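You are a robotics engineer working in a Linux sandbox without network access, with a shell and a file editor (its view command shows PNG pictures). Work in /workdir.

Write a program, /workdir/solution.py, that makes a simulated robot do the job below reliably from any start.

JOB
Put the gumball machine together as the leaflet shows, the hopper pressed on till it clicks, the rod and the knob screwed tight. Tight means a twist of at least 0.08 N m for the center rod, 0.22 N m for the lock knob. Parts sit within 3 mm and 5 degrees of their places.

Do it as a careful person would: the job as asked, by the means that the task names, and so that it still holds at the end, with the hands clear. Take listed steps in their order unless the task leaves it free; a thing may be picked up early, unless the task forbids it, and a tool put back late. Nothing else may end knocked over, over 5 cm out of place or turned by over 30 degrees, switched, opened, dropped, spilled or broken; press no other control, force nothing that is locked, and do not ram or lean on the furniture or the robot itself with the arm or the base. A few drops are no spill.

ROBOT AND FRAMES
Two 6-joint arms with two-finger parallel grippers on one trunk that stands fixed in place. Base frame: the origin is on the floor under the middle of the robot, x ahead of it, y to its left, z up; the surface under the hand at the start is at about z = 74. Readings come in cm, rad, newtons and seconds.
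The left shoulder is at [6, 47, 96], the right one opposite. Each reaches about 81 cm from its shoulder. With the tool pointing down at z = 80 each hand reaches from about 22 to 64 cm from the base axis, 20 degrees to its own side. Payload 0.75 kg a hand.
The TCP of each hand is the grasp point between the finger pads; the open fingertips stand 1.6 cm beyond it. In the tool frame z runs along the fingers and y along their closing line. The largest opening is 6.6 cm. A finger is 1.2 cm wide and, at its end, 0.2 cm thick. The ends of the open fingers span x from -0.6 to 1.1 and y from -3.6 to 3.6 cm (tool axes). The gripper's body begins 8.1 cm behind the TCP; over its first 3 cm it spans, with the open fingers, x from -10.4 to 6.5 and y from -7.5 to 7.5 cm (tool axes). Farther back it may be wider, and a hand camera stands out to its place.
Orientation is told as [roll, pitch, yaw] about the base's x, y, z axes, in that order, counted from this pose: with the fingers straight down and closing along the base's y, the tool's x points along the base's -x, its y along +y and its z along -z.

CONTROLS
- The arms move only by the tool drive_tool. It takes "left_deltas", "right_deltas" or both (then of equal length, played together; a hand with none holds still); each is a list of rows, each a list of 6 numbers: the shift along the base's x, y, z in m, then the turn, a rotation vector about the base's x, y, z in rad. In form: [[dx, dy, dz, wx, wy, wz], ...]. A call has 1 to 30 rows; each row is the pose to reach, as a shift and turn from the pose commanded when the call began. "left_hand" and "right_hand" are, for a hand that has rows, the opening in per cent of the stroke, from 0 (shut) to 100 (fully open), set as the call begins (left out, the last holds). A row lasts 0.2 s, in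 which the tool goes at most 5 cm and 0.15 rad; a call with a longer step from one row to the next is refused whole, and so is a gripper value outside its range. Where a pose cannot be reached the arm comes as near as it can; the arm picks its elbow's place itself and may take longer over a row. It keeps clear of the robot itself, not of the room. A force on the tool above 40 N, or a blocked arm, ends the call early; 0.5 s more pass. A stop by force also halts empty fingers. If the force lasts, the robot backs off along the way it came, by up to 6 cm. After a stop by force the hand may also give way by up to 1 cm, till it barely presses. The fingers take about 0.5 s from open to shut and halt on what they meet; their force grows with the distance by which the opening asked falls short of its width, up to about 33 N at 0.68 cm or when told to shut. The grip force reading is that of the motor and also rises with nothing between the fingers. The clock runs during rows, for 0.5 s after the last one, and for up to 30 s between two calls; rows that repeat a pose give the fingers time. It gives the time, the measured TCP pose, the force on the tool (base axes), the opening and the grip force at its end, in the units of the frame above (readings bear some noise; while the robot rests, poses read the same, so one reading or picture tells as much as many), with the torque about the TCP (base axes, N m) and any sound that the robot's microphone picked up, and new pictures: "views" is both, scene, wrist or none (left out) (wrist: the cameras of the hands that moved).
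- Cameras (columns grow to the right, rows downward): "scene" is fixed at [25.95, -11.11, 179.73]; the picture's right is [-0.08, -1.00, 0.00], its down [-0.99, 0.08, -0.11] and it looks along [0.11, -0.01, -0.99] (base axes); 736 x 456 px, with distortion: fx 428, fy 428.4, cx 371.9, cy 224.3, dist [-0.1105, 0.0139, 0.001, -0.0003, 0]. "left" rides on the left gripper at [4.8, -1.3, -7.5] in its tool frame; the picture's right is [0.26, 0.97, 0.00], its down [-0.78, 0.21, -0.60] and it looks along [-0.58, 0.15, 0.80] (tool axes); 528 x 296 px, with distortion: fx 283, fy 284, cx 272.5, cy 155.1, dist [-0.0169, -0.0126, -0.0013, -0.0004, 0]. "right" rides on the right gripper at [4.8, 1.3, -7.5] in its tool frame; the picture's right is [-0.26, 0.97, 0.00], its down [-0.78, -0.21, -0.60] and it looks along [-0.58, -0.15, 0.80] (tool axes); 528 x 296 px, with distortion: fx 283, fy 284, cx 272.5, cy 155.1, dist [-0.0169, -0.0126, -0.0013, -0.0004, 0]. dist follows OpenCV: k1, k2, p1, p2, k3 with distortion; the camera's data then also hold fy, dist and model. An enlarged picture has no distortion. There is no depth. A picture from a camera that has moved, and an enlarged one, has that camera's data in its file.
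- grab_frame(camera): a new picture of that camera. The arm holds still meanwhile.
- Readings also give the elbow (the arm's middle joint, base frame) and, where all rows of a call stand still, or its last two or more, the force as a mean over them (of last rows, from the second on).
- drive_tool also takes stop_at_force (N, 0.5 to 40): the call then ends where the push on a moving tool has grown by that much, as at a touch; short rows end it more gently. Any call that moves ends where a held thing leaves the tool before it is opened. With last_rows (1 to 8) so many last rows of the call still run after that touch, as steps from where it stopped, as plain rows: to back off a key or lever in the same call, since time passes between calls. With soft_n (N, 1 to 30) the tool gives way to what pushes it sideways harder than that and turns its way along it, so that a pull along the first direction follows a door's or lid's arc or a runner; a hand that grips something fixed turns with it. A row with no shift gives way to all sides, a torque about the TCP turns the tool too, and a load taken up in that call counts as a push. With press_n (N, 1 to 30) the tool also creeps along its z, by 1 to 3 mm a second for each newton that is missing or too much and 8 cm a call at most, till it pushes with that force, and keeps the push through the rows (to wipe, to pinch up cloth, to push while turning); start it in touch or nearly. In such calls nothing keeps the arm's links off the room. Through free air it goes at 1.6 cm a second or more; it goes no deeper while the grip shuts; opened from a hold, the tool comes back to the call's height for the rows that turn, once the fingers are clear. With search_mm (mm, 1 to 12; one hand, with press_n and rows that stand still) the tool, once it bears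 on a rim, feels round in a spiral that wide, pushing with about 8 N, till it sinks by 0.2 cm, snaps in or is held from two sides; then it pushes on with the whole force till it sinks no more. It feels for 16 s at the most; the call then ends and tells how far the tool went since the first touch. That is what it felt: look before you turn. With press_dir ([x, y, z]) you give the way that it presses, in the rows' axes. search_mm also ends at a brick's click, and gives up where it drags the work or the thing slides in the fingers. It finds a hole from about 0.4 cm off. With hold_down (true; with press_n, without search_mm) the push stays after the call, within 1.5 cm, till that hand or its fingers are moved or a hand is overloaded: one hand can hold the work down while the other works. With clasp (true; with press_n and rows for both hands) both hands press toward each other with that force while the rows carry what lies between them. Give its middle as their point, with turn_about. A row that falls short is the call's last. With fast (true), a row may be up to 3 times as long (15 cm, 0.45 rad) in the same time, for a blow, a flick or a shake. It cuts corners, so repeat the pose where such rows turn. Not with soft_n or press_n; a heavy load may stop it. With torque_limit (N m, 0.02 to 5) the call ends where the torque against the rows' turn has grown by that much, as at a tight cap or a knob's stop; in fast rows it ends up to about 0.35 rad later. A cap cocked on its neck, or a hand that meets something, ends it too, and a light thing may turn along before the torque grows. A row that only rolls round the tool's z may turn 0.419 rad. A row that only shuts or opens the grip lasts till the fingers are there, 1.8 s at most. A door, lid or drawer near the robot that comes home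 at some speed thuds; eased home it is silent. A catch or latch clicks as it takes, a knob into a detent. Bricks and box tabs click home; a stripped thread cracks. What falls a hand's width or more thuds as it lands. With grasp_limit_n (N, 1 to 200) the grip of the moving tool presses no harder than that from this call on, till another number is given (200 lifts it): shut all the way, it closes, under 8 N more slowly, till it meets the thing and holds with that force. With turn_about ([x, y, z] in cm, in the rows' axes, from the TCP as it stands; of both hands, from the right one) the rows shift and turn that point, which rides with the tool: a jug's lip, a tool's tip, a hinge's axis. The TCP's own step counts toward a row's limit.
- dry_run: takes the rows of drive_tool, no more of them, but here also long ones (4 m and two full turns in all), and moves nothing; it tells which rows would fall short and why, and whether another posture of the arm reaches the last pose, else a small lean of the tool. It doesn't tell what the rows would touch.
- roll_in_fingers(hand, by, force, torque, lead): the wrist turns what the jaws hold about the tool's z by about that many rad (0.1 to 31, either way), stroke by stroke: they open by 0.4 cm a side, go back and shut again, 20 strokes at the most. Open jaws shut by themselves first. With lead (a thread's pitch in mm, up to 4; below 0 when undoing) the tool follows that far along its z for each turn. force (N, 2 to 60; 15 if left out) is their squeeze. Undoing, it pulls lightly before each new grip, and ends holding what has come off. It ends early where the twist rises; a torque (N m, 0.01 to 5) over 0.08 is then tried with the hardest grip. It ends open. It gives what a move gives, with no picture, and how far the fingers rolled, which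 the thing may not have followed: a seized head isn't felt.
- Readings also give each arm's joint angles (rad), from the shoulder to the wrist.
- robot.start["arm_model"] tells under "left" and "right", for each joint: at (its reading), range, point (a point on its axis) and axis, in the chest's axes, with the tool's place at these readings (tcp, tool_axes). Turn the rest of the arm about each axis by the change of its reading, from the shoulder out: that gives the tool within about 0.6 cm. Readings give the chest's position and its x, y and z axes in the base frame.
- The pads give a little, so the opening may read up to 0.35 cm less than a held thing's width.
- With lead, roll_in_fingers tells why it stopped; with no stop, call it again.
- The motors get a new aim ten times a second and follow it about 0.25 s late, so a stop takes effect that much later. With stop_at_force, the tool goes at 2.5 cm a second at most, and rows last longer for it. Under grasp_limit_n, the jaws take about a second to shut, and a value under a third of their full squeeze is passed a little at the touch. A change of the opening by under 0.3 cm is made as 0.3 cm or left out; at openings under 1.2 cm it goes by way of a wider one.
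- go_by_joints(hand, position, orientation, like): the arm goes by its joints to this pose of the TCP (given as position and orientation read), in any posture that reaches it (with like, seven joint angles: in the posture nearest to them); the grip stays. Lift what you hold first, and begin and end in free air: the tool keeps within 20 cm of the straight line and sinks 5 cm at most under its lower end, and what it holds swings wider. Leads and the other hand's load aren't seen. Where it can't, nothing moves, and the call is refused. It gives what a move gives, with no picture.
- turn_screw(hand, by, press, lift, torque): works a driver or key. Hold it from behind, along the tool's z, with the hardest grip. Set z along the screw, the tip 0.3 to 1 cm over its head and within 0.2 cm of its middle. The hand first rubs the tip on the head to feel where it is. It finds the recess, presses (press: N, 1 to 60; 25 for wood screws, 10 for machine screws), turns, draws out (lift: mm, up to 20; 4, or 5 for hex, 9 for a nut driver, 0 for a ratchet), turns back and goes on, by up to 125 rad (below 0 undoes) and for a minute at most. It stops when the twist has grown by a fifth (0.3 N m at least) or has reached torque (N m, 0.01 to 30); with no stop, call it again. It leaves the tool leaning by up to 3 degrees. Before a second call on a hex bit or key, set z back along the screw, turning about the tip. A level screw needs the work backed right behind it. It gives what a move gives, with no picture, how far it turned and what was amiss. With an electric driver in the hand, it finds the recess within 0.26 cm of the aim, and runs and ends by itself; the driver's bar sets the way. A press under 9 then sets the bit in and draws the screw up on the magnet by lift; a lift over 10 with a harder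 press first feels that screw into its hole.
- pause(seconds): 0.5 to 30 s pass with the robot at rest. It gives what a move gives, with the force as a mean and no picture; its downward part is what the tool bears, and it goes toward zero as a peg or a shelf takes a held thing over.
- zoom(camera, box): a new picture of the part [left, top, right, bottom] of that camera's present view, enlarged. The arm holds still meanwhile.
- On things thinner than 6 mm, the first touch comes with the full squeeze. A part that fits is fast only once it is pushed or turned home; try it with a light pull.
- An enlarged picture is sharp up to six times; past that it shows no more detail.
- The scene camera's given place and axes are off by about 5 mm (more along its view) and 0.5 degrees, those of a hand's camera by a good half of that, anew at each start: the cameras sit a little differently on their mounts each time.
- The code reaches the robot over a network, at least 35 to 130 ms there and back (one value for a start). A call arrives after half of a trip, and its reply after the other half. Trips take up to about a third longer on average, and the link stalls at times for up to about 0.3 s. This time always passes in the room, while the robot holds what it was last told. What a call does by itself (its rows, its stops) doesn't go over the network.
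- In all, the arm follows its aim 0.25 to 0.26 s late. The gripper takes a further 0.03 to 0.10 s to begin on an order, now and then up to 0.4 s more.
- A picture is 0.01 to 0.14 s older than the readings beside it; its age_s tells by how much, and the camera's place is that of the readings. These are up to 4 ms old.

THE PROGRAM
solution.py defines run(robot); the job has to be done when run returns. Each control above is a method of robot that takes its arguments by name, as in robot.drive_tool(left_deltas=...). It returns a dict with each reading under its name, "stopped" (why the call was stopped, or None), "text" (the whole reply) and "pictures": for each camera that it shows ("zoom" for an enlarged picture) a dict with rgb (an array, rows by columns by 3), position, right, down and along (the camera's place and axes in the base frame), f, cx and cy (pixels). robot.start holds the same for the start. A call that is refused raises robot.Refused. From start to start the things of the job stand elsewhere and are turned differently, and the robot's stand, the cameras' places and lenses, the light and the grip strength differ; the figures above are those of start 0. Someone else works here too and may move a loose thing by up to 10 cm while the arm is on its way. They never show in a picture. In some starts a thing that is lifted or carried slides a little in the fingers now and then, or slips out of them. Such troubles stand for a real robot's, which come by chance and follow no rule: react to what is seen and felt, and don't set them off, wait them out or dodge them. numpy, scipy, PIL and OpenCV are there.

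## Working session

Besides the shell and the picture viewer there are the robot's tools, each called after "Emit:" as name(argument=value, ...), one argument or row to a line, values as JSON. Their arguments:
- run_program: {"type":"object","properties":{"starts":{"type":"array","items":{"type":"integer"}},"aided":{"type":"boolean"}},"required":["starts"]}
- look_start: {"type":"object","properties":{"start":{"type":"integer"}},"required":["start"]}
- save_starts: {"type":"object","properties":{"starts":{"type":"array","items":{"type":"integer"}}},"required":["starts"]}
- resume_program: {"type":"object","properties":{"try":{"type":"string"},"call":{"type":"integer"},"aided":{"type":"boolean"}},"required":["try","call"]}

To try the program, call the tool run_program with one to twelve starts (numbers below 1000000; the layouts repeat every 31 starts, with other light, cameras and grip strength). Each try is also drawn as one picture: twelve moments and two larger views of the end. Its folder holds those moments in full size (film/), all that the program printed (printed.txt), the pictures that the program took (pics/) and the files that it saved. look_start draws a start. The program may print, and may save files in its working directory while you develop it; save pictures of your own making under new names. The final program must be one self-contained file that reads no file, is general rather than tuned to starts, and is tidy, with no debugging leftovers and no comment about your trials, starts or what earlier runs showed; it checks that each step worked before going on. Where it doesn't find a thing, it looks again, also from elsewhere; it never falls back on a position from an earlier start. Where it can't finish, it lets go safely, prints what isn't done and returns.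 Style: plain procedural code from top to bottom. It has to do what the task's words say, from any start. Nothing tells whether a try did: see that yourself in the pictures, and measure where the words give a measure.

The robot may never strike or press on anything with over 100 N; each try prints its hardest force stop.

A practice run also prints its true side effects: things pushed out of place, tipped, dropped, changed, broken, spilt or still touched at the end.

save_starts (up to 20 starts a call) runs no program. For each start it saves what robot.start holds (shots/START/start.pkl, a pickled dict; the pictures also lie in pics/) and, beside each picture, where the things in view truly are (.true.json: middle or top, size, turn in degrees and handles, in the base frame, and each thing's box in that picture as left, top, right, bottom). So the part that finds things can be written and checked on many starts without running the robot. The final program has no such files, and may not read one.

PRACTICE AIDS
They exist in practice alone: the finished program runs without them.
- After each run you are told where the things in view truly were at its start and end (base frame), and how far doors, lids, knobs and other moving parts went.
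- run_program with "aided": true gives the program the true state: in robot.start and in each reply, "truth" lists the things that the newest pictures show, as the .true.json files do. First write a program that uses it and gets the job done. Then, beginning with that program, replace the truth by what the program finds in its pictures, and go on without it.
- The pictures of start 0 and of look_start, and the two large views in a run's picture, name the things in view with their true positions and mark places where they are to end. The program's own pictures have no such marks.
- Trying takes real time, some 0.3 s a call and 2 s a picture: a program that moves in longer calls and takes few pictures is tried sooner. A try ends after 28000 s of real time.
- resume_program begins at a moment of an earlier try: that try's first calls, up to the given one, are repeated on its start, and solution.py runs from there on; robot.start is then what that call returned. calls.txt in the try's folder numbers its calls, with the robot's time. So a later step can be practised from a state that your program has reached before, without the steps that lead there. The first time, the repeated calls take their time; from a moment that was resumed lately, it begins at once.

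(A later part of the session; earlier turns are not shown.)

```bash
cd /workdir; ls; ls dev src; wc -l src/* dev/*.py; cat dev/mk.sh; cat src/a_geometry.py src/b_parts.py
```

```text
dev
pics
runs
shots
solution.py
src
start0
dev:
P.json
an3.py
an3b.py
an3c.py
an4.py
an4b.py
an5.py
cal.py
colstat.py
cp_a.pkl
cp_c.pkl
cp_e.pkl
cp_f.pkl
cp_g.pkl
cp_jlid.pkl
cp_jring.pkl
devrun.py
ds.py
e1.py
e2.py
e3.py
e4.py
e5.py
e6.py
fingfit.py
fingfit2.py
fingfit3.py
kin.py
lib0.py
load.py
mk.sh
mont.py
plot.py
py
shapefit.py
shapes.py
t1.py
t2.py
truth.py
vis.py
x1.py
x10.py
x11.py
x12.py
x13.py
x14.py
x2.py
x3.py
x4.py
x5.py
x6.py
x7.py
x8.py
x9.py
xlib.py
xlib2.py
xlib3.py
xlib4.py

src:
a_geometry.py
b_parts.py
c_pictures.py
d_filter.py
e_moving.py
f_handling.py
g_fitting.py
h_screwing.py
   169 src/a_geometry.py
    88 src/b_parts.py
   224 src/c_pictures.py
   185 src/d_filter.py
   206 src/e_moving.py
   196 src/f_handling.py
   136 src/g_fitting.py
    65 src/h_screwing.py
    15 dev/an3.py
    18 dev/an3b.py
    26 dev/an3c.py
    10 dev/an4.py
    12 dev/an4b.py
    10 dev/an5.py
    69 dev/cal.py
    20 dev/colstat.py
    62 dev/devrun.py
     6 dev/ds.py
    25 dev/e1.py
    23 dev/e2.py
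    26 dev/e3.py
    15 dev/e4.py
    27 dev/e5.py
    12 dev/e6.py
    23 dev/fingfit.py
    37 dev/fingfit2.py
    47 dev/fingfit3.py
    36 dev/kin.py
    60 dev/lib0.py
    42 dev/load.py
    15 dev/mont.py
    11 dev/plot.py
    53 dev/shapefit.py
    57 dev/shapes.py
    26 dev/t1.py
    12 dev/t2.py
     7 dev/truth.py
   228 dev/vis.py
    15 dev/x1.py
    23 dev/x10.py
     7 dev/x11.py
    20 dev/x12.py
    10 dev/x13.py
    10 dev/x14.py
    22 dev/x2.py
    50 dev/x3.py
    28 dev/x4.py
    17 dev/x5.py
     6 dev/x6.py
     8 dev/x7.py
    23 dev/x8.py
    17 dev/x9.py
    30 dev/xlib.py
    32 dev/xlib2.py
    35 dev/xlib3.py
    16 dev/xlib4.py
  2668 total
#!/bin/bash
cd /workdir; cat src/*.py dev/devrun.py "$@" > solution.py; python3 -m py_compile solution.py && rm -rf __pycache__
"""Puts the gumball machine together.

Every part has a small 3-D model. The edges of these models are matched in the pictures, and one Kalman filter
keeps the places of the parts, the hands and the cameras. Lengths are in cm, angles in rad.
"""
import cv2
import numpy as np
from scipy.spatial import ConvexHull
from scipy.spatial.transform import Rotation

HANDS = ("left", "right")
TABLE_Z = 74.0
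UP = np.array([0.0, 0.0, 1.0])
PLAIN, RED, BLACK, STEEL, GOLD, WHITE, BLUE, GLASS, FINGER = range(9)


# ---------------------------------------------------------------- poses (4 x 4 matrices)

def turn(vector):
    return cv2.Rodrigues(np.array(vector, float))[0]


def turn_vector(rot):
    return Rotation.from_matrix(rot).as_rotvec()


def pose(place=(0, 0, 0), rot=None, yaw=0.0):
    out = np.eye(4)
    out[:3, :3] = turn([0, 0, yaw]) if rot is None else rot
    out[:3, 3] = place
    return out


def inverse(t):
    return pose(-t[:3, :3].T @ t[:3, 3], t[:3, :3].T)


def apply(t, points):
    return np.asarray(points, float) @ t[:3, :3].T + t[:3, 3]


def twist(step, pivot=np.zeros(3)):
    """The motion that turns by step[3:] about the pivot and then shifts by step[:3]."""
    rot = turn(step[3:])
    return pose(pivot - rot @ pivot + step[:3], rot)


def difference(a, b):
    """The shift and the turn that lead from pose b to pose a."""
    return np.r_[a[:3, 3] - b[:3, 3], turn_vector(a[:3, :3] @ b[:3, :3].T)]


def yaw_of(t):
    return float(np.arctan2(t[1, 0] - t[0, 1], t[0, 0] + t[1, 1]))


def tilt_of(t):
    return float(np.arccos(np.clip(t[2, 2], -1, 1)))


def wrap(angle, period=2 * np.pi):
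    return (angle + period / 2) % period - period / 2


def length(vector):
    return float(np.linalg.norm(vector))


def ramp(value, zero, one):
    return np.clip((value - zero) / (one - zero), 0, 1)


# ---------------------------------------------------------------- the arms

SHOULDER = {"left": np.array([6.0, 47.0, 96.0]), "right": np.array([6.0, -47.0, 96.0])}
LINKS = np.array([[0, 0, 0], [6, 0, 30], [0, 0, 30], [0, 0, 0], [0, 0, 0], [0, 0, 20.0]])
AXES = np.array([[0, 0, 1], [0, 1, 0], [0, 1, 0], [0, 0, 1], [0, 1, 0], [0, 0, 1.0]])
DOWN = np.diag([-1.0, 1, -1])


def forward(hand, joints):
    """The tool's pose at these joint angles, and how it shifts and turns with each of them."""
    rot, place, axes, places = np.eye(3), SHOULDER[hand], [], []
    for angle, axis, link in zip(joints, AXES, LINKS):
        axes.append(rot @ axis)
        places.append(place)
        rot = rot @ turn(axis * angle)
        place = place + rot @ link
    return pose(place, rot), np.vstack([np.cross(axes, place - np.array(places)).T, np.array(axes).T])


def wrist_of(hand, tool):
    return tool[:3, 3] - LINKS[5, 2] * tool[:3, 2] - SHOULDER[hand]


def joints_for(hand, tool):
    wrist = wrist_of(hand, tool)
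    upper, fore, span = length(LINKS[1]), length(LINKS[2]), length(wrist)
    crook = np.arctan2(LINKS[1, 0], LINKS[1, 2])
    bend = np.arccos(np.clip((span ** 2 - upper ** 2 - fore ** 2) / (2 * upper * fore), -1, 1))
    heading = np.arctan2(wrist[1], wrist[0])
    pitch = np.arctan2(length(wrist[:2]), wrist[2]) - np.arctan2(fore * np.sin(bend), upper + fore * np.cos(bend))
    m = (turn([0, 0, heading]) @ turn([0, pitch + bend, 0])).T @ tool[:3, :3]
    return np.array([heading, pitch - crook, bend + crook, np.arctan2(m[1, 2], m[0, 2]),
                     np.arccos(np.clip(m[2, 2], -1, 1)), np.arctan2(m[2, 1], -m[2, 0])])


def read_pose(reply, hand):
    return pose(reply[hand + "_position"], Rotation.from_euler("xyz", reply[hand + "_orientation"]).as_matrix() @ DOWN)


# ---------------------------------------------------------------- meshes

def loft(loops, colour, closed=False):
    """A solid through counter-clockwise loops of equal length, listed bottom, outside, top."""
    loops = np.array(loops, float)
    count, n = loops.shape[:2]
    faces = [[k * n + i, k * n + (i + 1) % n, (k + 1) % count * n + (i + 1) % n, (k + 1) % count * n + i]
             for k in range(count - (not closed)) for i in range(n)]
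    if not closed:
        faces += [list(range(n - 1, -1, -1)), list(range((count - 1) * n, count * n))]
    return {"points": loops.reshape(-1, 3), "faces": faces, "colours": [colour] * len(faces)}


def lathe(profile, colour, closed=False, sides=40):
    angles = np.arange(sides) * 2 * np.pi / sides
    return loft([[(r * np.cos(a), r * np.sin(a), z) for a in angles] for r, z in profile], colour, closed)


def prism(outline, low, high, colour):
    return loft([[(x, y, z) for x, y in outline] for z in (low, high)], colour)


def rectangle(x0, x1, y0, y1, z):
    return [(x0, y0, z), (x1, y0, z), (x1, y1, z), (x0, y1, z)]


def block(x0, x1, y0, y1, low, high, colour):
    return loft([rectangle(x0, x1, y0, y1, z) for z in (low, high)], colour)


def oblong(x, y, z, cut):
    """A level rectangle of these half sizes with its corners cut."""
    return [(a, b, z) for a, b in [(x, cut - y), (x, y - cut), (x - cut, y), (cut - x, y),
                                   (-x, y - cut), (-x, cut - y), (cut - x, -y), (x - cut, -y)]]


def moved(piece, t):
    return dict(piece, points=apply(t, piece["points"]))


def mesh(*pieces):
    """Joins pieces and lists their face normals and their edges with the two faces at each."""
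    points, faces, colours = np.zeros((0, 3)), [], []
    for piece in pieces:
        faces += [np.array(face) + len(points) for face in piece["faces"]]
        points = np.vstack([points, piece["points"]])
        colours += piece["colours"]
    normals = np.array([np.cross(points[f], points[np.roll(f, -1)]).sum(0) for f in faces])
    normals /= np.linalg.norm(normals, axis=1, keepdims=True) + 1e-12
    owner = {(a, b): k for k, f in enumerate(faces) for a, b in zip(f, np.roll(f, -1))}
    edges = np.array([(a, b, k, owner[b, a]) for (a, b), k in owner.items() if a < b])
    middle = (points.min(0) + points.max(0)) / 2
    return {"points": points, "faces": faces, "normals": normals, "edges": edges, "colours": np.array(colours),
            "first": np.array([f[0] for f in faces]), "middle": middle,
            "radius": np.linalg.norm(points - middle, axis=1).max(),
            "sharp": (normals[edges[:, 2]] * normals[edges[:, 3]]).sum(1) < 0.8}


# ---------------------------------------------------------------- the parts (origin in the middle of the foot)

def base_mesh():
    out, inner, slot, floor, rail = 5.2, 4.62, 2.29, 4.19, 4.73
    walls = [(slot, -out), (out, -out), (out, out), (-out, out), (-out, -out), (-slot, -out), (-slot, -inner),
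             (-inner, -inner), (-inner, inner), (inner, inner), (inner, -inner), (slot, -inner)]
    return mesh(loft([oblong(6.4, 6.4, 0.05, 0.15), oblong(6.4, 6.4, 0.92, 0.15), oblong(6.21, 6.21, 1.11, 0.1)], RED),
                block(-out, out, -out, out, 1.11, floor, RED), prism(walls, floor, 9.0, RED),
                block(-slot, slot, -out, -inner, floor, 4.48, RED),
                block(2.75, 2.98, -1.41, 3.0, floor, rail, RED), block(-2.98, -2.75, -1.41, 3.0, floor, rail, RED),
                block(-2.05, 2.05, -2.05, -1.82, floor, rail, RED), block(-2.05, 2.05, 3.29, 3.51, floor, rail, RED),
                block(-1.5, 1.5, -5.75, -out, 1.4, 3.85, STEEL))


def cup_mesh():
    return mesh(loft([oblong(2.5, 2.4, 0, 0.15), oblong(2.5, 2.4, 3.8, 0.15), oblong(2.29, 2.19, 3.8, 0.05),
                      oblong(2.29, 2.19, 0.2, 0.05)], BLACK))


def mechanism_mesh():
    half = [(2.8, -0.74), (2.8, -0.39), (2.17, -0.39), (2.17, 0.39), (2.75, 0.39), (2.75, 1.53)]
    return mesh(prism(half + [(-x, y) for x, y in half[::-1]], 0, 4.5, STEEL),
                block(-1.67, 1.67, -2.04, -1.28, 1.47, 2.06, GOLD), block(-1.28, 1.28, -0.7, -0.48, 4.4, 4.51, BLACK))


def hopper_mesh():
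    return mesh(block(-5.2, 5.2, -5.2, 5.2, 0.55, 1.08, RED), block(-4.5, 4.5, -4.5, 4.5, 0, 0.55, RED),
                lathe([(3.62, 1.08), (3.9, 1.08), (3.9, 2.6), (3.75, 2.93), (3.62, 2.93)], RED, True),
                lathe([(0.48, 1.08), (0.48, 3.67)], RED, sides=16), lathe([(0.3, 3.67), (0.3, 5.0)], STEEL, sides=16))


def wheel_mesh():
    return mesh(lathe([(3.04, 0), (3.4, 0), (3.4, 0.89), (3.04, 0.89)], WHITE, True),
                lathe([(0.55, 0), (1.07, 0), (1.07, 2.5), (0.55, 2.5)], WHITE, True, 24),
                *[moved(block(1.0, 3.06, -0.2, 0.2, 0, 0.89, WHITE), pose(yaw=k * np.pi / 3)) for k in range(6)])


def plate_mesh():
    angles = np.linspace(0, 0.99, 6)
    blade = [(3.4 * np.cos(a), 3.4 * np.sin(a)) for a in angles] + [(1.5 * np.cos(a), 1.5 * np.sin(a)) for a in angles[::-1]]
    return mesh(lathe([(1.22, 0), (1.7, 0), (1.7, 1.6), (1.22, 1.6)], BLUE, True, 32),
                *[moved(prism(blade, 0, 0.34, BLUE), pose(yaw=k * 2 * np.pi / 3)) for k in range(3)])


def rod_mesh():
    return mesh(lathe([(0.8, 0), (0.8, 7.0)], STEEL, sides=6), lathe([(0.3, 7.0), (0.3, 11.0)], STEEL, sides=16))


def stand_mesh():
    return mesh(loft([oblong(2.6, 2.6, 0, 0.08), oblong(2.6, 2.6, 2.5, 0.08), oblong(1.04, 1.04, 2.5, 0.01),
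                      oblong(1.04, 1.04, 0.4, 0.01)], BLACK))


def globe_mesh():
    ball = [(5.98 * np.cos(a), 4.8 + 4.95 * np.sin(a)) for a in np.linspace(-0.66, 0.74, 12)]
    return mesh(lathe([(4.0, 1.25), (4.0, 0), (4.3, 0), (4.3, 1.25)] + ball + [(3.85, 8.55), (3.85, 9.6), (3.6, 9.6), (3.6, 8.55)],
                      GLASS, sides=48))


def ring_mesh():
    return mesh(lathe([(4.0, 0), (4.4, 0), (4.4, 1.2), (3.32, 1.2), (3.32, 0.78), (4.0, 0.78)], BLACK, True, 48))


def lid_mesh():
    return mesh(lathe([(0.39, 0), (4.85, 0), (4.85, 0.25), (4.38, 0.96), (1.585, 1.79), (1.585, 3.1), (0.39, 3.1)],
                      RED, True, 48))


def knob_mesh():
    return mesh(lathe([(1.39, 0), (1.39, 1.4), (1.22, 1.75), (0.61, 2.1)], GOLD, sides=24))


def finger_mesh(opening, whole):
    """Both fingers in the tool's frame: their wedges alone, or whole."""
    sections = [(-3.3, -2.24, 1.46, 0.5, 2.33), (1.5, -0.5, 0.5, 0.0, 0.16)]
    if whole:
        sections = [(-6.2, -3.3, 2.7, 0.8, 2.9), (-5.2, -3.0, 2.8, 0.7, 2.9), (-4.0, -2.55, 2.2, 0.58, 2.6)] + sections
    spans = lambda side, near, far: sorted((side * (opening / 2 + near), side * (opening / 2 + far)))
    return mesh(*[loft([rectangle(TIP_X + x0, TIP_X + x1, *spans(side, near, far), z) for z, x0, x1, near, far in sections], FINGER)
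                  for side in (1, -1)])


TIP_X = 0.35
MESHES = {"base": base_mesh(), "cup": cup_mesh(), "mechanism": mechanism_mesh(), "hopper": hopper_mesh(),
          "wheel": wheel_mesh(), "plate": plate_mesh(), "rod": rod_mesh(), "globe": globe_mesh(), "ring": ring_mesh(),
          "lid": lid_mesh(), "knob": knob_mesh(), "stand": stand_mesh()}
```

```bash
cd /workdir; cat src/c_pictures.py src/d_filter.py
```

```text
# ---------------------------------------------------------------- pictures

SHADES = np.array([[170, 170, 170], [130, 25, 30], [35, 35, 35], [170, 170, 170], [170, 130, 40], [170, 170, 170],
                   [35, 70, 130], [170, 170, 170], [25, 25, 25]], np.float32)


def camera_pose(picture):
    u, _, vt = np.linalg.svd(np.array([picture["right"], picture["down"], picture["along"]], float).T)
    return pose(picture["position"], u @ vt)


def make_view(picture, camera):
    """A picture without distortion, with its lens and with how much each pixel looks like each material."""
    rgb, f, cx, cy = picture["rgb"], picture["f"], picture["cx"], picture["cy"]
    if picture.get("dist") is not None:
        lens = np.array([[f, 0, cx], [0, picture.get("fy", f), cy], [0, 0, 1.0]])
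        plain = np.array([[f, 0, cx], [0, f, cy], [0, 0, 1.0]])
        maps = cv2.initUndistortRectifyMap(lens, np.array(picture["dist"], float), None, plain, rgb.shape[1::-1], cv2.CV_32FC1)
        rgb = cv2.remap(rgb, *maps, cv2.INTER_CUBIC, borderMode=cv2.BORDER_REPLICATE)
    image = cv2.GaussianBlur(rgb.astype(np.float32), (0, 0), 0.8)
    r, g, b = image.transpose(2, 0, 1)
    gold = ramp((g - b) / (g + b + 20), 0.16, 0.3)
    red = ramp((r - g) / (r + g + 20), 0.08, 0.22) * (1 - gold)
    blue = ramp((b - r) / (b + r + 20), 0.08, 0.25)
    grey, bright = 1 - np.maximum(np.maximum(red, gold), blue), image.max(2)
    black, anything = grey * ramp(bright, 135, 85), np.ones_like(r)
    looks = np.array([anything, red, black, anything, gold, grey * ramp(bright, 35, 70), blue, anything, black])
    return {"rgb": rgb, "image": image, "looks": looks, "camera": camera, "pose": camera_pose(picture), "f": f,
            "centre": np.array([cx, cy], float), "size": np.array(rgb.shape[1::-1])}


def pixels(view, points):
    local = apply(inverse(view["pose"]), points)
    return local[..., :2] / np.maximum(local[..., 2:], 0.3) * view["f"] + view["centre"]


def on_level(view, uv, z):
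    """Where the rays through these pixels meet the level z."""
    flat = (np.asarray(uv, float) - view["centre"]) / view["f"]
    ray = np.concatenate([flat, np.ones(flat.shape[:-1] + (1,))], -1) @ view["pose"][:3, :3].T
    return view["pose"][:3, 3] + ray * (z - view["pose"][2, 3]) / ray[..., 2:]


def render(view, things):
    """Which face shows at each pixel (0: none), and each face's plane, normal, material and thing."""
    width, height = view["size"]
    nearness, index = np.zeros((height, width), np.float32), np.zeros((height, width), np.int32)
    planes, normals, colours, owners = [np.zeros((1, 3))], [np.zeros((1, 3))], [[PLAIN]], [[-1]]
    count, (cx, cy), f = 1, view["centre"], view["f"]
    xs, ys = np.arange(width, dtype=np.float32), np.arange(height, dtype=np.float32)[:, None]
    to_pixels = np.array([[1 / f, 0, -cx / f], [0, 1 / f, -cy / f], [0, 0, 1]])
    for number, (shape, place) in enumerate(things):
        local = inverse(view["pose"]) @ place
        points, normal = apply(local, shape["points"]), shape["normals"] @ local[:3, :3].T
        offset = (normal * points[shape["first"]]).sum(1)
        plane = normal / np.minimum(offset, -1e-6)[:, None] @ to_pixels
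        uv = np.clip(points[:, :2] / np.maximum(points[:, 2:], 0.3) * f + view["centre"], -3e4, 3e4)
        fine = np.round(uv * 16).astype(np.int32)
        for k in np.flatnonzero((offset < -1e-3) & (shape["colours"] != GLASS)):
            face = shape["faces"][k]
            x0, y0, w, h = cv2.boundingRect(fine[face] >> 4)
            x1, y1, x0, y0 = min(x0 + w + 1, width), min(y0 + h + 1, height), max(x0, 0), max(y0, 0)
            if x1 <= x0 or y1 <= y0:
                continue
            mask = np.zeros((y1 - y0, x1 - x0), np.uint8)
            cv2.fillPoly(mask, [fine[face] - np.int32([x0 * 16, y0 * 16])], 1, shift=4)
            a, b, c = plane[k].tolist()
            near = np.minimum(a * xs[x0:x1] + (b * ys[y0:y1] + c), 1 / max(points[face, 2].min(), 0.3))
            mask = mask.view(bool) & (near > nearness[y0:y1, x0:x1])
            nearness[y0:y1, x0:x1][mask] = near[mask]
            index[y0:y1, x0:x1][mask] = count + k
        count += len(plane)
        planes.append(plane)
        normals.append(normal)
        colours.append(shape["colours"])
        owners.append([number] * len(plane))
    return {"index": index, "nearness": nearness, "planes": np.vstack(planes), "normals": np.vstack(normals),
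            "colours": np.concatenate(colours), "owners": np.concatenate(owners)}


def edge_normals(view, points, ways):
    way = pixels(view, points + 0.01 * ways) - pixels(view, points)
    return way[:, ::-1] * [1, -1] / (np.linalg.norm(way, axis=1, keepdims=True) + 1e-9)


def edge_samples(view, shape, place, others, margin=5):
    """Points on the edges of a thing that the camera should see, with their directions and the materials beside them."""
    drawn = render(view, [(shape, place)] + others)
    points = apply(place, shape["points"])
    facing = ((shape["normals"] @ place[:3, :3].T) * (view["pose"][:3, 3] - points[shape["first"]])).sum(1) > 0
    a, b, f1, f2 = shape["edges"].T
    glass = shape["colours"][0] == GLASS
    edges = np.flatnonzero((facing[f1] != facing[f2]) | (shape["sharp"] & (facing[f1] | glass)))
    corners = pixels(view, points)
    sizes = np.minimum(np.linalg.norm(corners[a[edges]] - corners[b[edges]], axis=1), 2000)
    sizes /= np.clip(sizes.sum() / 500, 2, 5)
    ends = np.cumsum(sizes)
    marks = np.arange(0.5, ends[-1])
    which = np.searchsorted(ends, marks)
    share, edges = 1 - (ends[which] - marks) / sizes[which], edges[which]
    ways = points[b[edges]] - points[a[edges]]
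    points = points[a[edges]] + ways * share[:, None]
    ways /= np.linalg.norm(ways, axis=1, keepdims=True)
    uv, depth = pixels(view, points), apply(inverse(view["pose"]), points)[:, 2]
    keep = ((uv > 5) & (uv < view["size"] - 6)).all(1) & (depth > 2)
    uv, normals = np.clip(uv, 5, view["size"] - 6), edge_normals(view, points, ways)
    at = lambda picture, spots: picture[tuple(np.round(spots).astype(int).T[::-1])]
    sides = [at(drawn["index"], uv + side * normals) for side in (-2, 2)]
    gaps = [1 / np.maximum((drawn["planes"][s, :2] * uv).sum(1) + drawn["planes"][s, 2], 1e-4) - depth for s in sides]
    colours = np.column_stack([drawn["colours"][s] for s in sides])
    cover = np.where(drawn["owners"][drawn["index"]] > 0, drawn["nearness"], 0).astype(np.float32)
    keep &= np.minimum(*gaps) > -0.25
    keep &= at(cv2.erode(drawn["nearness"], np.ones((3, 3), np.uint8)), uv) * (depth - 0.25) < 1
    keep &= at(cv2.dilate(cover, np.ones((2 * margin + 1,) * 2, np.uint8)), uv) * (depth - 0.6) < 1
    keep &= (((drawn["normals"][sides[0]] * drawn["normals"][sides[1]]).sum(1) < 0.85) | (np.abs(gaps[0] - gaps[1]) > 0.2)
             | (colours[:, 0] != colours[:, 1]) | glass)
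    keep &= ~np.isin(colours, (BLACK, FINGER)).all(1) | (colours == BLACK).all(1)
    return {"points": points[keep], "ways": ways[keep], "colours": colours[keep], "edges": edges[keep], "share": share[keep]}


def edge_merit(view, colours, before, after, step):
    """How well each colour step (0 to 1) suits an edge with these materials at the pixels before and after it."""
    spot = lambda uv: np.clip(uv + 0.5, 0, view["size"] - 1).astype(int).T[::-1]
    (v0, u0), (v1, u1) = spot(before), spot(after)
    looks = view["looks"][colours[:, 0], v0, u0] * view["looks"][colours[:, 1], v1, u1]
    if step is None:
        step = view["image"][v1, u1] - view["image"][v0, u0]
    else:
        step = step.swapaxes(0, 1)
    size = np.sqrt((step * step).sum(-1))
    wrong = (step * (SHADES[colours[:, 1]] - SHADES[colours[:, 0]])).sum(-1) < 0
    half = np.where(colours[:, 0] == colours[:, 1], 10, np.where(SHADES[colours[:, 0], 1] == SHADES[colours[:, 1], 1], 12, 30))
    return (size / (size + half) * (0.1 + 0.9 * looks) * (1 - 0.8 * wrong)).T


def match_edges(view, edges, width):
    """For each edge point: its normal, how far along that the picture's edge lies, and the merit of the match."""
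    uv, normals = pixels(view, edges["points"]), edge_normals(view, edges["points"], edges["ways"])
    reach = int(2.5 * width) + 2
    line = uv[:, None] + np.arange(-reach - 1, reach + 2)[None, :, None] * normals[:, None]
    shade = 0
    for side in (-1.5, 0, 1.5):
        spots = (line + side * (normals[:, ::-1] * [1, -1])[:, None]).astype(np.float32)
        shade = shade + cv2.remap(view["image"], spots[..., 0], spots[..., 1], cv2.INTER_LINEAR, borderMode=cv2.BORDER_REPLICATE) / 3
    step, line = shade[:, 2:] - shade[:, :-2], line[:, 1:-1]
    size, offsets = np.linalg.norm(step, axis=2), np.arange(-reach, reach + 1)
    merit = edge_merit(view, edges["colours"], line - 2.5 * normals[:, None], line + 2.5 * normals[:, None], step * 1.6)
    merit = merit[:, 1:-1] * (size[:, 1:-1] > size[:, :-2]) * (size[:, 1:-1] >= size[:, 2:])
    merit *= np.exp(-0.5 * (offsets[1:-1] / width) ** 2)
    rows, best = np.arange(len(uv)), merit.argmax(1)
    a, b, c = (size[rows, best + k] for k in range(3))
    return normals, offsets[best + 1] + np.clip((a - c) / (2 * (a - 2 * b + c) - 1e-6), -0.5, 0.5), merit[rows, best]


def pixel_rates(view, points, normals, pivot):
    """How far each point's image moves along its normal for a small shift and turn about the pivot."""
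    local = apply(inverse(view["pose"]), points)
    rate = np.column_stack([normals, -(normals * local[:, :2]).sum(1) / local[:, 2]]) * view["f"] / local[:, 2:]
    rate = rate @ view["pose"][:3, :3].T
    return np.hstack([rate, np.cross(points - pivot, rate)])


def shifted(edges, motion):
    return dict(edges, points=apply(motion, edges["points"]), ways=edges["ways"] @ motion[:3, :3].T)


def search_pose(view, edges, pivot, doubt):
    """A few distinct steps, drawn from the doubt about a thing's pose, that bring its edges near those in the picture."""
    few = slice(None, None, 1 + len(edges["points"]) // 130)
    points, colours = edges["points"][few], edges["colours"][few]
    uv, normals = pixels(view, points), edge_normals(view, points, edges["ways"][few])
    root = np.linalg.cholesky(doubt)
    rates = np.stack([pixel_rates(view, points, np.tile(axis, (len(uv), 1)), pivot) for axis in np.eye(2)], 1) @ root
    _, spread, axes = np.linalg.svd(rates.reshape(-1, 6) / np.sqrt(len(uv)), full_matrices=False)
    rates, root = rates @ axes.T, root @ axes.T
    if spread[0] < 1.5:
        return [np.zeros(6)]
    gap = 2.0
    while np.prod(1 + 3 * spread / gap) > 1500:
        gap *= 1.2
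    random = np.random.default_rng(0)
    draws = random.normal(size=(int(np.prod(1 + 3 * spread / gap) * 2) + 100, 6)) * 1.3 * np.minimum(spread / gap, 1)
    for narrowing in range(4):
        spots = uv[:, None] + (rates @ draws.T).transpose(0, 2, 1)
        merit = edge_merit(view, colours, spots - gap * normals[:, None], spots + gap * normals[:, None], None)
        order = np.argsort((draws ** 2).sum(1) / 250 - merit.mean(0))[:300]
        best = []
        while len(order) and len(best) < (8, 6, 4, 3)[narrowing]:
            best.append(draws[order[0]])
            order = order[np.linalg.norm((draws[order] - best[-1]) * spread, axis=1) > 1.5 * gap]
        draws = np.vstack([best] + [draw + random.normal(size=(60, 6)) * np.minimum(0.45 * gap / spread, 0.7) for draw in best])
        gap = max(2.0, 0.6 * gap)
    return [root @ draw for draw in best]


def refine_pose(view, edges, pivot, doubt, step, widths):
    """Fits edge points to the picture. Gives the step, what the picture tells about it, and the merit of the fit."""
    for width in widths:
        now = shifted(edges, twist(step, pivot))
        normals, offsets, merit = match_edges(view, now, width)
        rates = pixel_rates(view, now["points"], normals, pivot + step[:3])
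        blur = 0.02 * view["f"] / length(pivot - view["pose"][:3, 3])
        weights = merit / (0.15 * width ** 2 + blur ** 2) * min(1, 40 / len(merit))
        told = rates.T @ (rates * weights[:, None])
        pull = rates.T @ (weights * offsets) + told @ step
        step = np.linalg.solve(told + np.linalg.inv(doubt), pull)
    return {"step": step, "told": told, "pull": pull, "merit": merit.mean(), "count": len(merit),
            "surprise": step @ np.linalg.solve(doubt, step)}


def fit_pose(view, shape, place, doubt, others):
    """Where a thing lies in a picture, as a step about its middle from the expected place; None if it is out of sight."""
    pivot = apply(place, shape["middle"])
    edges = edge_samples(view, shape, place, others)
    if len(edges["points"]) < 15:
        return None
    fits = [refine_pose(view, edges, pivot, doubt, step, (3, 3, 2, 2, 1.5)) for step in search_pose(view, edges, pivot, doubt)]
    step = max(fits, key=lambda fit: fit["merit"] - fit["surprise"] / 250)["step"]
    edges = edge_samples(view, shape, twist(step, pivot) @ place, others)
    if len(edges["points"]) < 15:
        return None
    return refine_pose(view, shifted(edges, inverse(twist(step, pivot))), pivot, doubt, step, (2, 2, 1.5, 1.5, 1.5))


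# ---------------------------------------------------------------- the filter: frames that hang on one another

FRAMES = ["table", "scene", "left", "right", "left eye", "right eye", "left joints", "right joints"] + list(MESHES)
SLOT = {name: slice(6 * k, 6 * k + 6) for k, name in enumerate(FRAMES)}
SAG = np.array([0.07, 0.07, 0.07, 0.0035, 0.0035, 0.0035])


def new_world(robot):
    start = robot.start
    world = {"robot": robot, "reply": start, "parent": {}, "local": {}, "doubt": np.eye(6 * len(FRAMES)) * 1e-8,
             "offsets": {}, "read": {}, "mount": {}, "aim": {}, "bias": {}, "way": {}, "lens": {}, "held": {}, "heard": ""}
    set_frame(world, "table", None, pose([0, 0, TABLE_Z]), [0, 0, 0.15, 0, 0, 0])
    set_frame(world, "scene", None, camera_pose(start["pictures"]["scene"]), [0.5, 0.5, 1.0, 0.009, 0.009, 0.009])
    for hand in HANDS:
        world["read"][hand] = read_pose(start, hand)
        world["aim"][hand] = joints_for(hand, pose(start[hand + "_position"], DOWN))
        world["mount"][hand] = inverse(world["read"][hand]) @ camera_pose(start["pictures"][hand])
        world["offsets"][hand], world["bias"][hand], world["way"][hand] = np.zeros((3, 6))
        loosen(world, hand + " joints", [0.008, 0.012, 0.012, 0.035, 0.035, 0.05])
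        set_frame(world, hand, None, pose(), SAG)
        set_frame(world, hand + " eye", hand, world["mount"][hand], [0.35, 0.35, 0.35, 0.005, 0.005, 0.005])
    for camera, picture in start["pictures"].items():
        world["lens"][camera] = dict(picture, size=np.array(picture["rgb"].shape[1::-1]))
    return world


def set_frame(world, name, parent, local, spread):
    world["parent"][name], world["local"][name] = parent, local
    world["doubt"][SLOT[name]] = 0
    world["doubt"][:, SLOT[name]] = 0
    loosen(world, name, spread)


def loosen(world, name, spread):
    world["doubt"][SLOT[name], SLOT[name]] += np.diag(np.square(spread) + 1e-8)


def arm_state(world, hand):
    """The tool's pose with the joints' zero errors put right, and how it changes with them."""
    joints = joints_for(hand, world["read"][hand])
    true, rates = forward(hand, joints + world["offsets"][hand])
    return true @ inverse(forward(hand, joints)[0]) @ world["read"][hand], rates


def placed(world, name):
    parent, local = world["parent"][name], world["local"][name]
    if name in HANDS:
        return arm_state(world, name)[0] @ local
    return local if parent is None else placed(world, parent) @ local


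def rates_of(world, name, pivot):
    """How a frame shifts at the pivot, and turns, with each number of the filter's state."""
    rates = np.zeros((6, 6 * len(FRAMES)))
    while name is not None:
        place = placed(world, name)
        carry = np.eye(6)
        carry[:3, 3:] = np.cross(np.eye(3), pivot - place[:3, 3]).T
        rates[:, SLOT[name]] = carry @ np.kron(np.eye(2), place[:3, :3])
        if name in HANDS:
            rates[:, SLOT[name + " joints"]] = carry @ arm_state(world, name)[1]
        name = world["parent"][name]
    return rates


def learn(world, rates, told, pull):
    """Takes in a measurement of rates @ state, given by its information matrix and vector."""
    gain = world["doubt"] @ rates.T @ np.linalg.inv(np.eye(len(told)) + told @ rates @ world["doubt"] @ rates.T)
    step = gain @ pull
    doubt = world["doubt"] - gain @ told @ rates @ world["doubt"]
    world["doubt"] = (doubt + doubt.T) / 2
    for name in world["local"]:
        world["local"][name] = world["local"][name] @ twist(step[SLOT[name]])
    for hand in HANDS:
        world["offsets"][hand] = world["offsets"][hand] + step[SLOT[hand + " joints"]]


def hang(world, name, parent):
    """Hangs a frame on another one, leaving its place and what is known about that as they are."""
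    place = placed(world, name)
    change = np.eye(6 * len(FRAMES))
    change[SLOT[name]] = np.kron(np.eye(2), place[:3, :3].T) @ (rates_of(world, name, place[:3, 3])
                                                               - rates_of(world, parent, place[:3, 3]))
    world["doubt"] = change @ world["doubt"] @ change.T
    world["parent"][name], world["local"][name] = parent, inverse(placed(world, parent)) @ place


def note_reading(world, hand, reading):
    """Takes in a new reading of a hand's pose; the farther it has moved, the less is known of its sag."""
    step = difference(reading, world["read"][hand])
    world["read"][hand] = reading
    kept = np.exp(-(length(step[:3]) + 20 * length(step[3:])) / 25)
    world["local"][hand] = twist(kept * difference(world["local"][hand], pose()))
    world["doubt"][SLOT[hand]] *= kept
    world["doubt"][:, SLOT[hand]] *= kept
    loosen(world, hand, SAG * np.sqrt(1 - kept ** 2))


def call(world, control, **arguments):
    reply = getattr(world["robot"], control)(**arguments)
    world["heard"] += " " + str(reply.get("heard") or "")
    if "right_position" in reply:
        world["reply"] = reply
        for hand in HANDS:
            note_reading(world, hand, read_pose(reply, hand))
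    return reply


# ---------------------------------------------------------------- looking

def eye_of(camera):
    return camera if camera == "scene" else camera + " eye"


def opening(world, hand):
    return world["reply"][hand + "_gripper_width"]


def snap(world, camera, points=None):
    """A new picture, enlarged on these points if any are given."""
    if points is None:
        view = make_view(call(world, "grab_frame", camera=camera)["pictures"][camera], camera)
    else:
        view = make_view(call(world, "zoom", camera=camera, box=box_round(world, camera, points))["pictures"]["zoom"], camera)
    if camera in HANDS:
        note_reading(world, camera, view["pose"] @ inverse(world["mount"][camera]))
    view["pose"] = placed(world, eye_of(camera))
    return view


def box_round(world, camera, points):
    lens = world["lens"][camera]
    local = apply(inverse(placed(world, eye_of(camera))), points)
    flat = local[:, :2] / np.maximum(local[:, 2:], 1)
    uv = np.clip(flat * (1 + lens["dist"][0] * np.minimum((flat ** 2).sum(1, keepdims=True), 1)) * lens["f"]
                 + [lens["cx"], lens["cy"]], 0, lens["size"])
    half = lens["size"] / 2 * np.clip(((uv.max(0) - uv.min(0) + 16) / lens["size"]).max(), 1 / 6, 0.98)
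    middle = np.clip((uv.min(0) + uv.max(0)) / 2, half, lens["size"] - half)
    return [int(value) for value in np.r_[middle - half, middle + half]]


def outline(world, name, extra=0.0):
    """Points all round a part, pushed outward by the extra distance."""
    shape = MESHES[name]
    spokes = shape["points"][::1 + len(shape["points"]) // 100] - shape["middle"]
    return apply(placed(world, name), shape["middle"] + spokes * (1 + extra / np.linalg.norm(spokes, axis=1, keepdims=True)))


def in_the_way(world, view, name, shape, place):
    """The other things that show near a thing in a picture."""
    things = [(MESHES[other], placed(world, other)) for other in MESHES if other != name and other in world["local"]]
    eye = view["pose"][:3, 3]

    def cone(thing):
        way = apply(thing[1], thing[0]["middle"]) - eye
        return way / length(way), np.arcsin(min(thing[0]["radius"] / length(way), 1))

    way, width = cone((shape, place))
    things = [thing for thing in things if np.arccos(np.clip(cone(thing)[0] @ way, -1, 1)) < cone(thing)[1] + width]
    return things + [(finger_mesh(opening(world, hand), True), placed(world, hand)) for hand in HANDS if hand != name]


def measure(world, view, name):
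    """Fits a part, or a hand's fingers, to a picture, without changing what is known."""
    view["pose"], place = placed(world, eye_of(view["camera"])), placed(world, name)
    shape = finger_mesh(opening(world, name), False) if name in HANDS else MESHES[name]
    pivot = apply(place, shape["middle"])
    rates = rates_of(world, name, pivot) - rates_of(world, eye_of(view["camera"]), pivot)
    doubt = rates @ world["doubt"] @ rates.T + 1e-8 * np.eye(6)
    fit = fit_pose(view, shape, place, doubt, [] if name in HANDS else in_the_way(world, view, name, shape, place))
    return fit and dict(fit, rates=rates)


def observe(world, view, name):
    """Learns from a picture where a thing is. Tells whether it was seen."""
    fit = measure(world, view, name)
    seen = fit is not None and fit["merit"] > LEAST_MERIT.get(name, 0.3) and fit["surprise"] < 40
    if seen:
        learn(world, fit["rates"], fit["told"], fit["pull"])
    return seen


LEAST_MERIT = {"globe": 0.15, "rod": 0.2}
```

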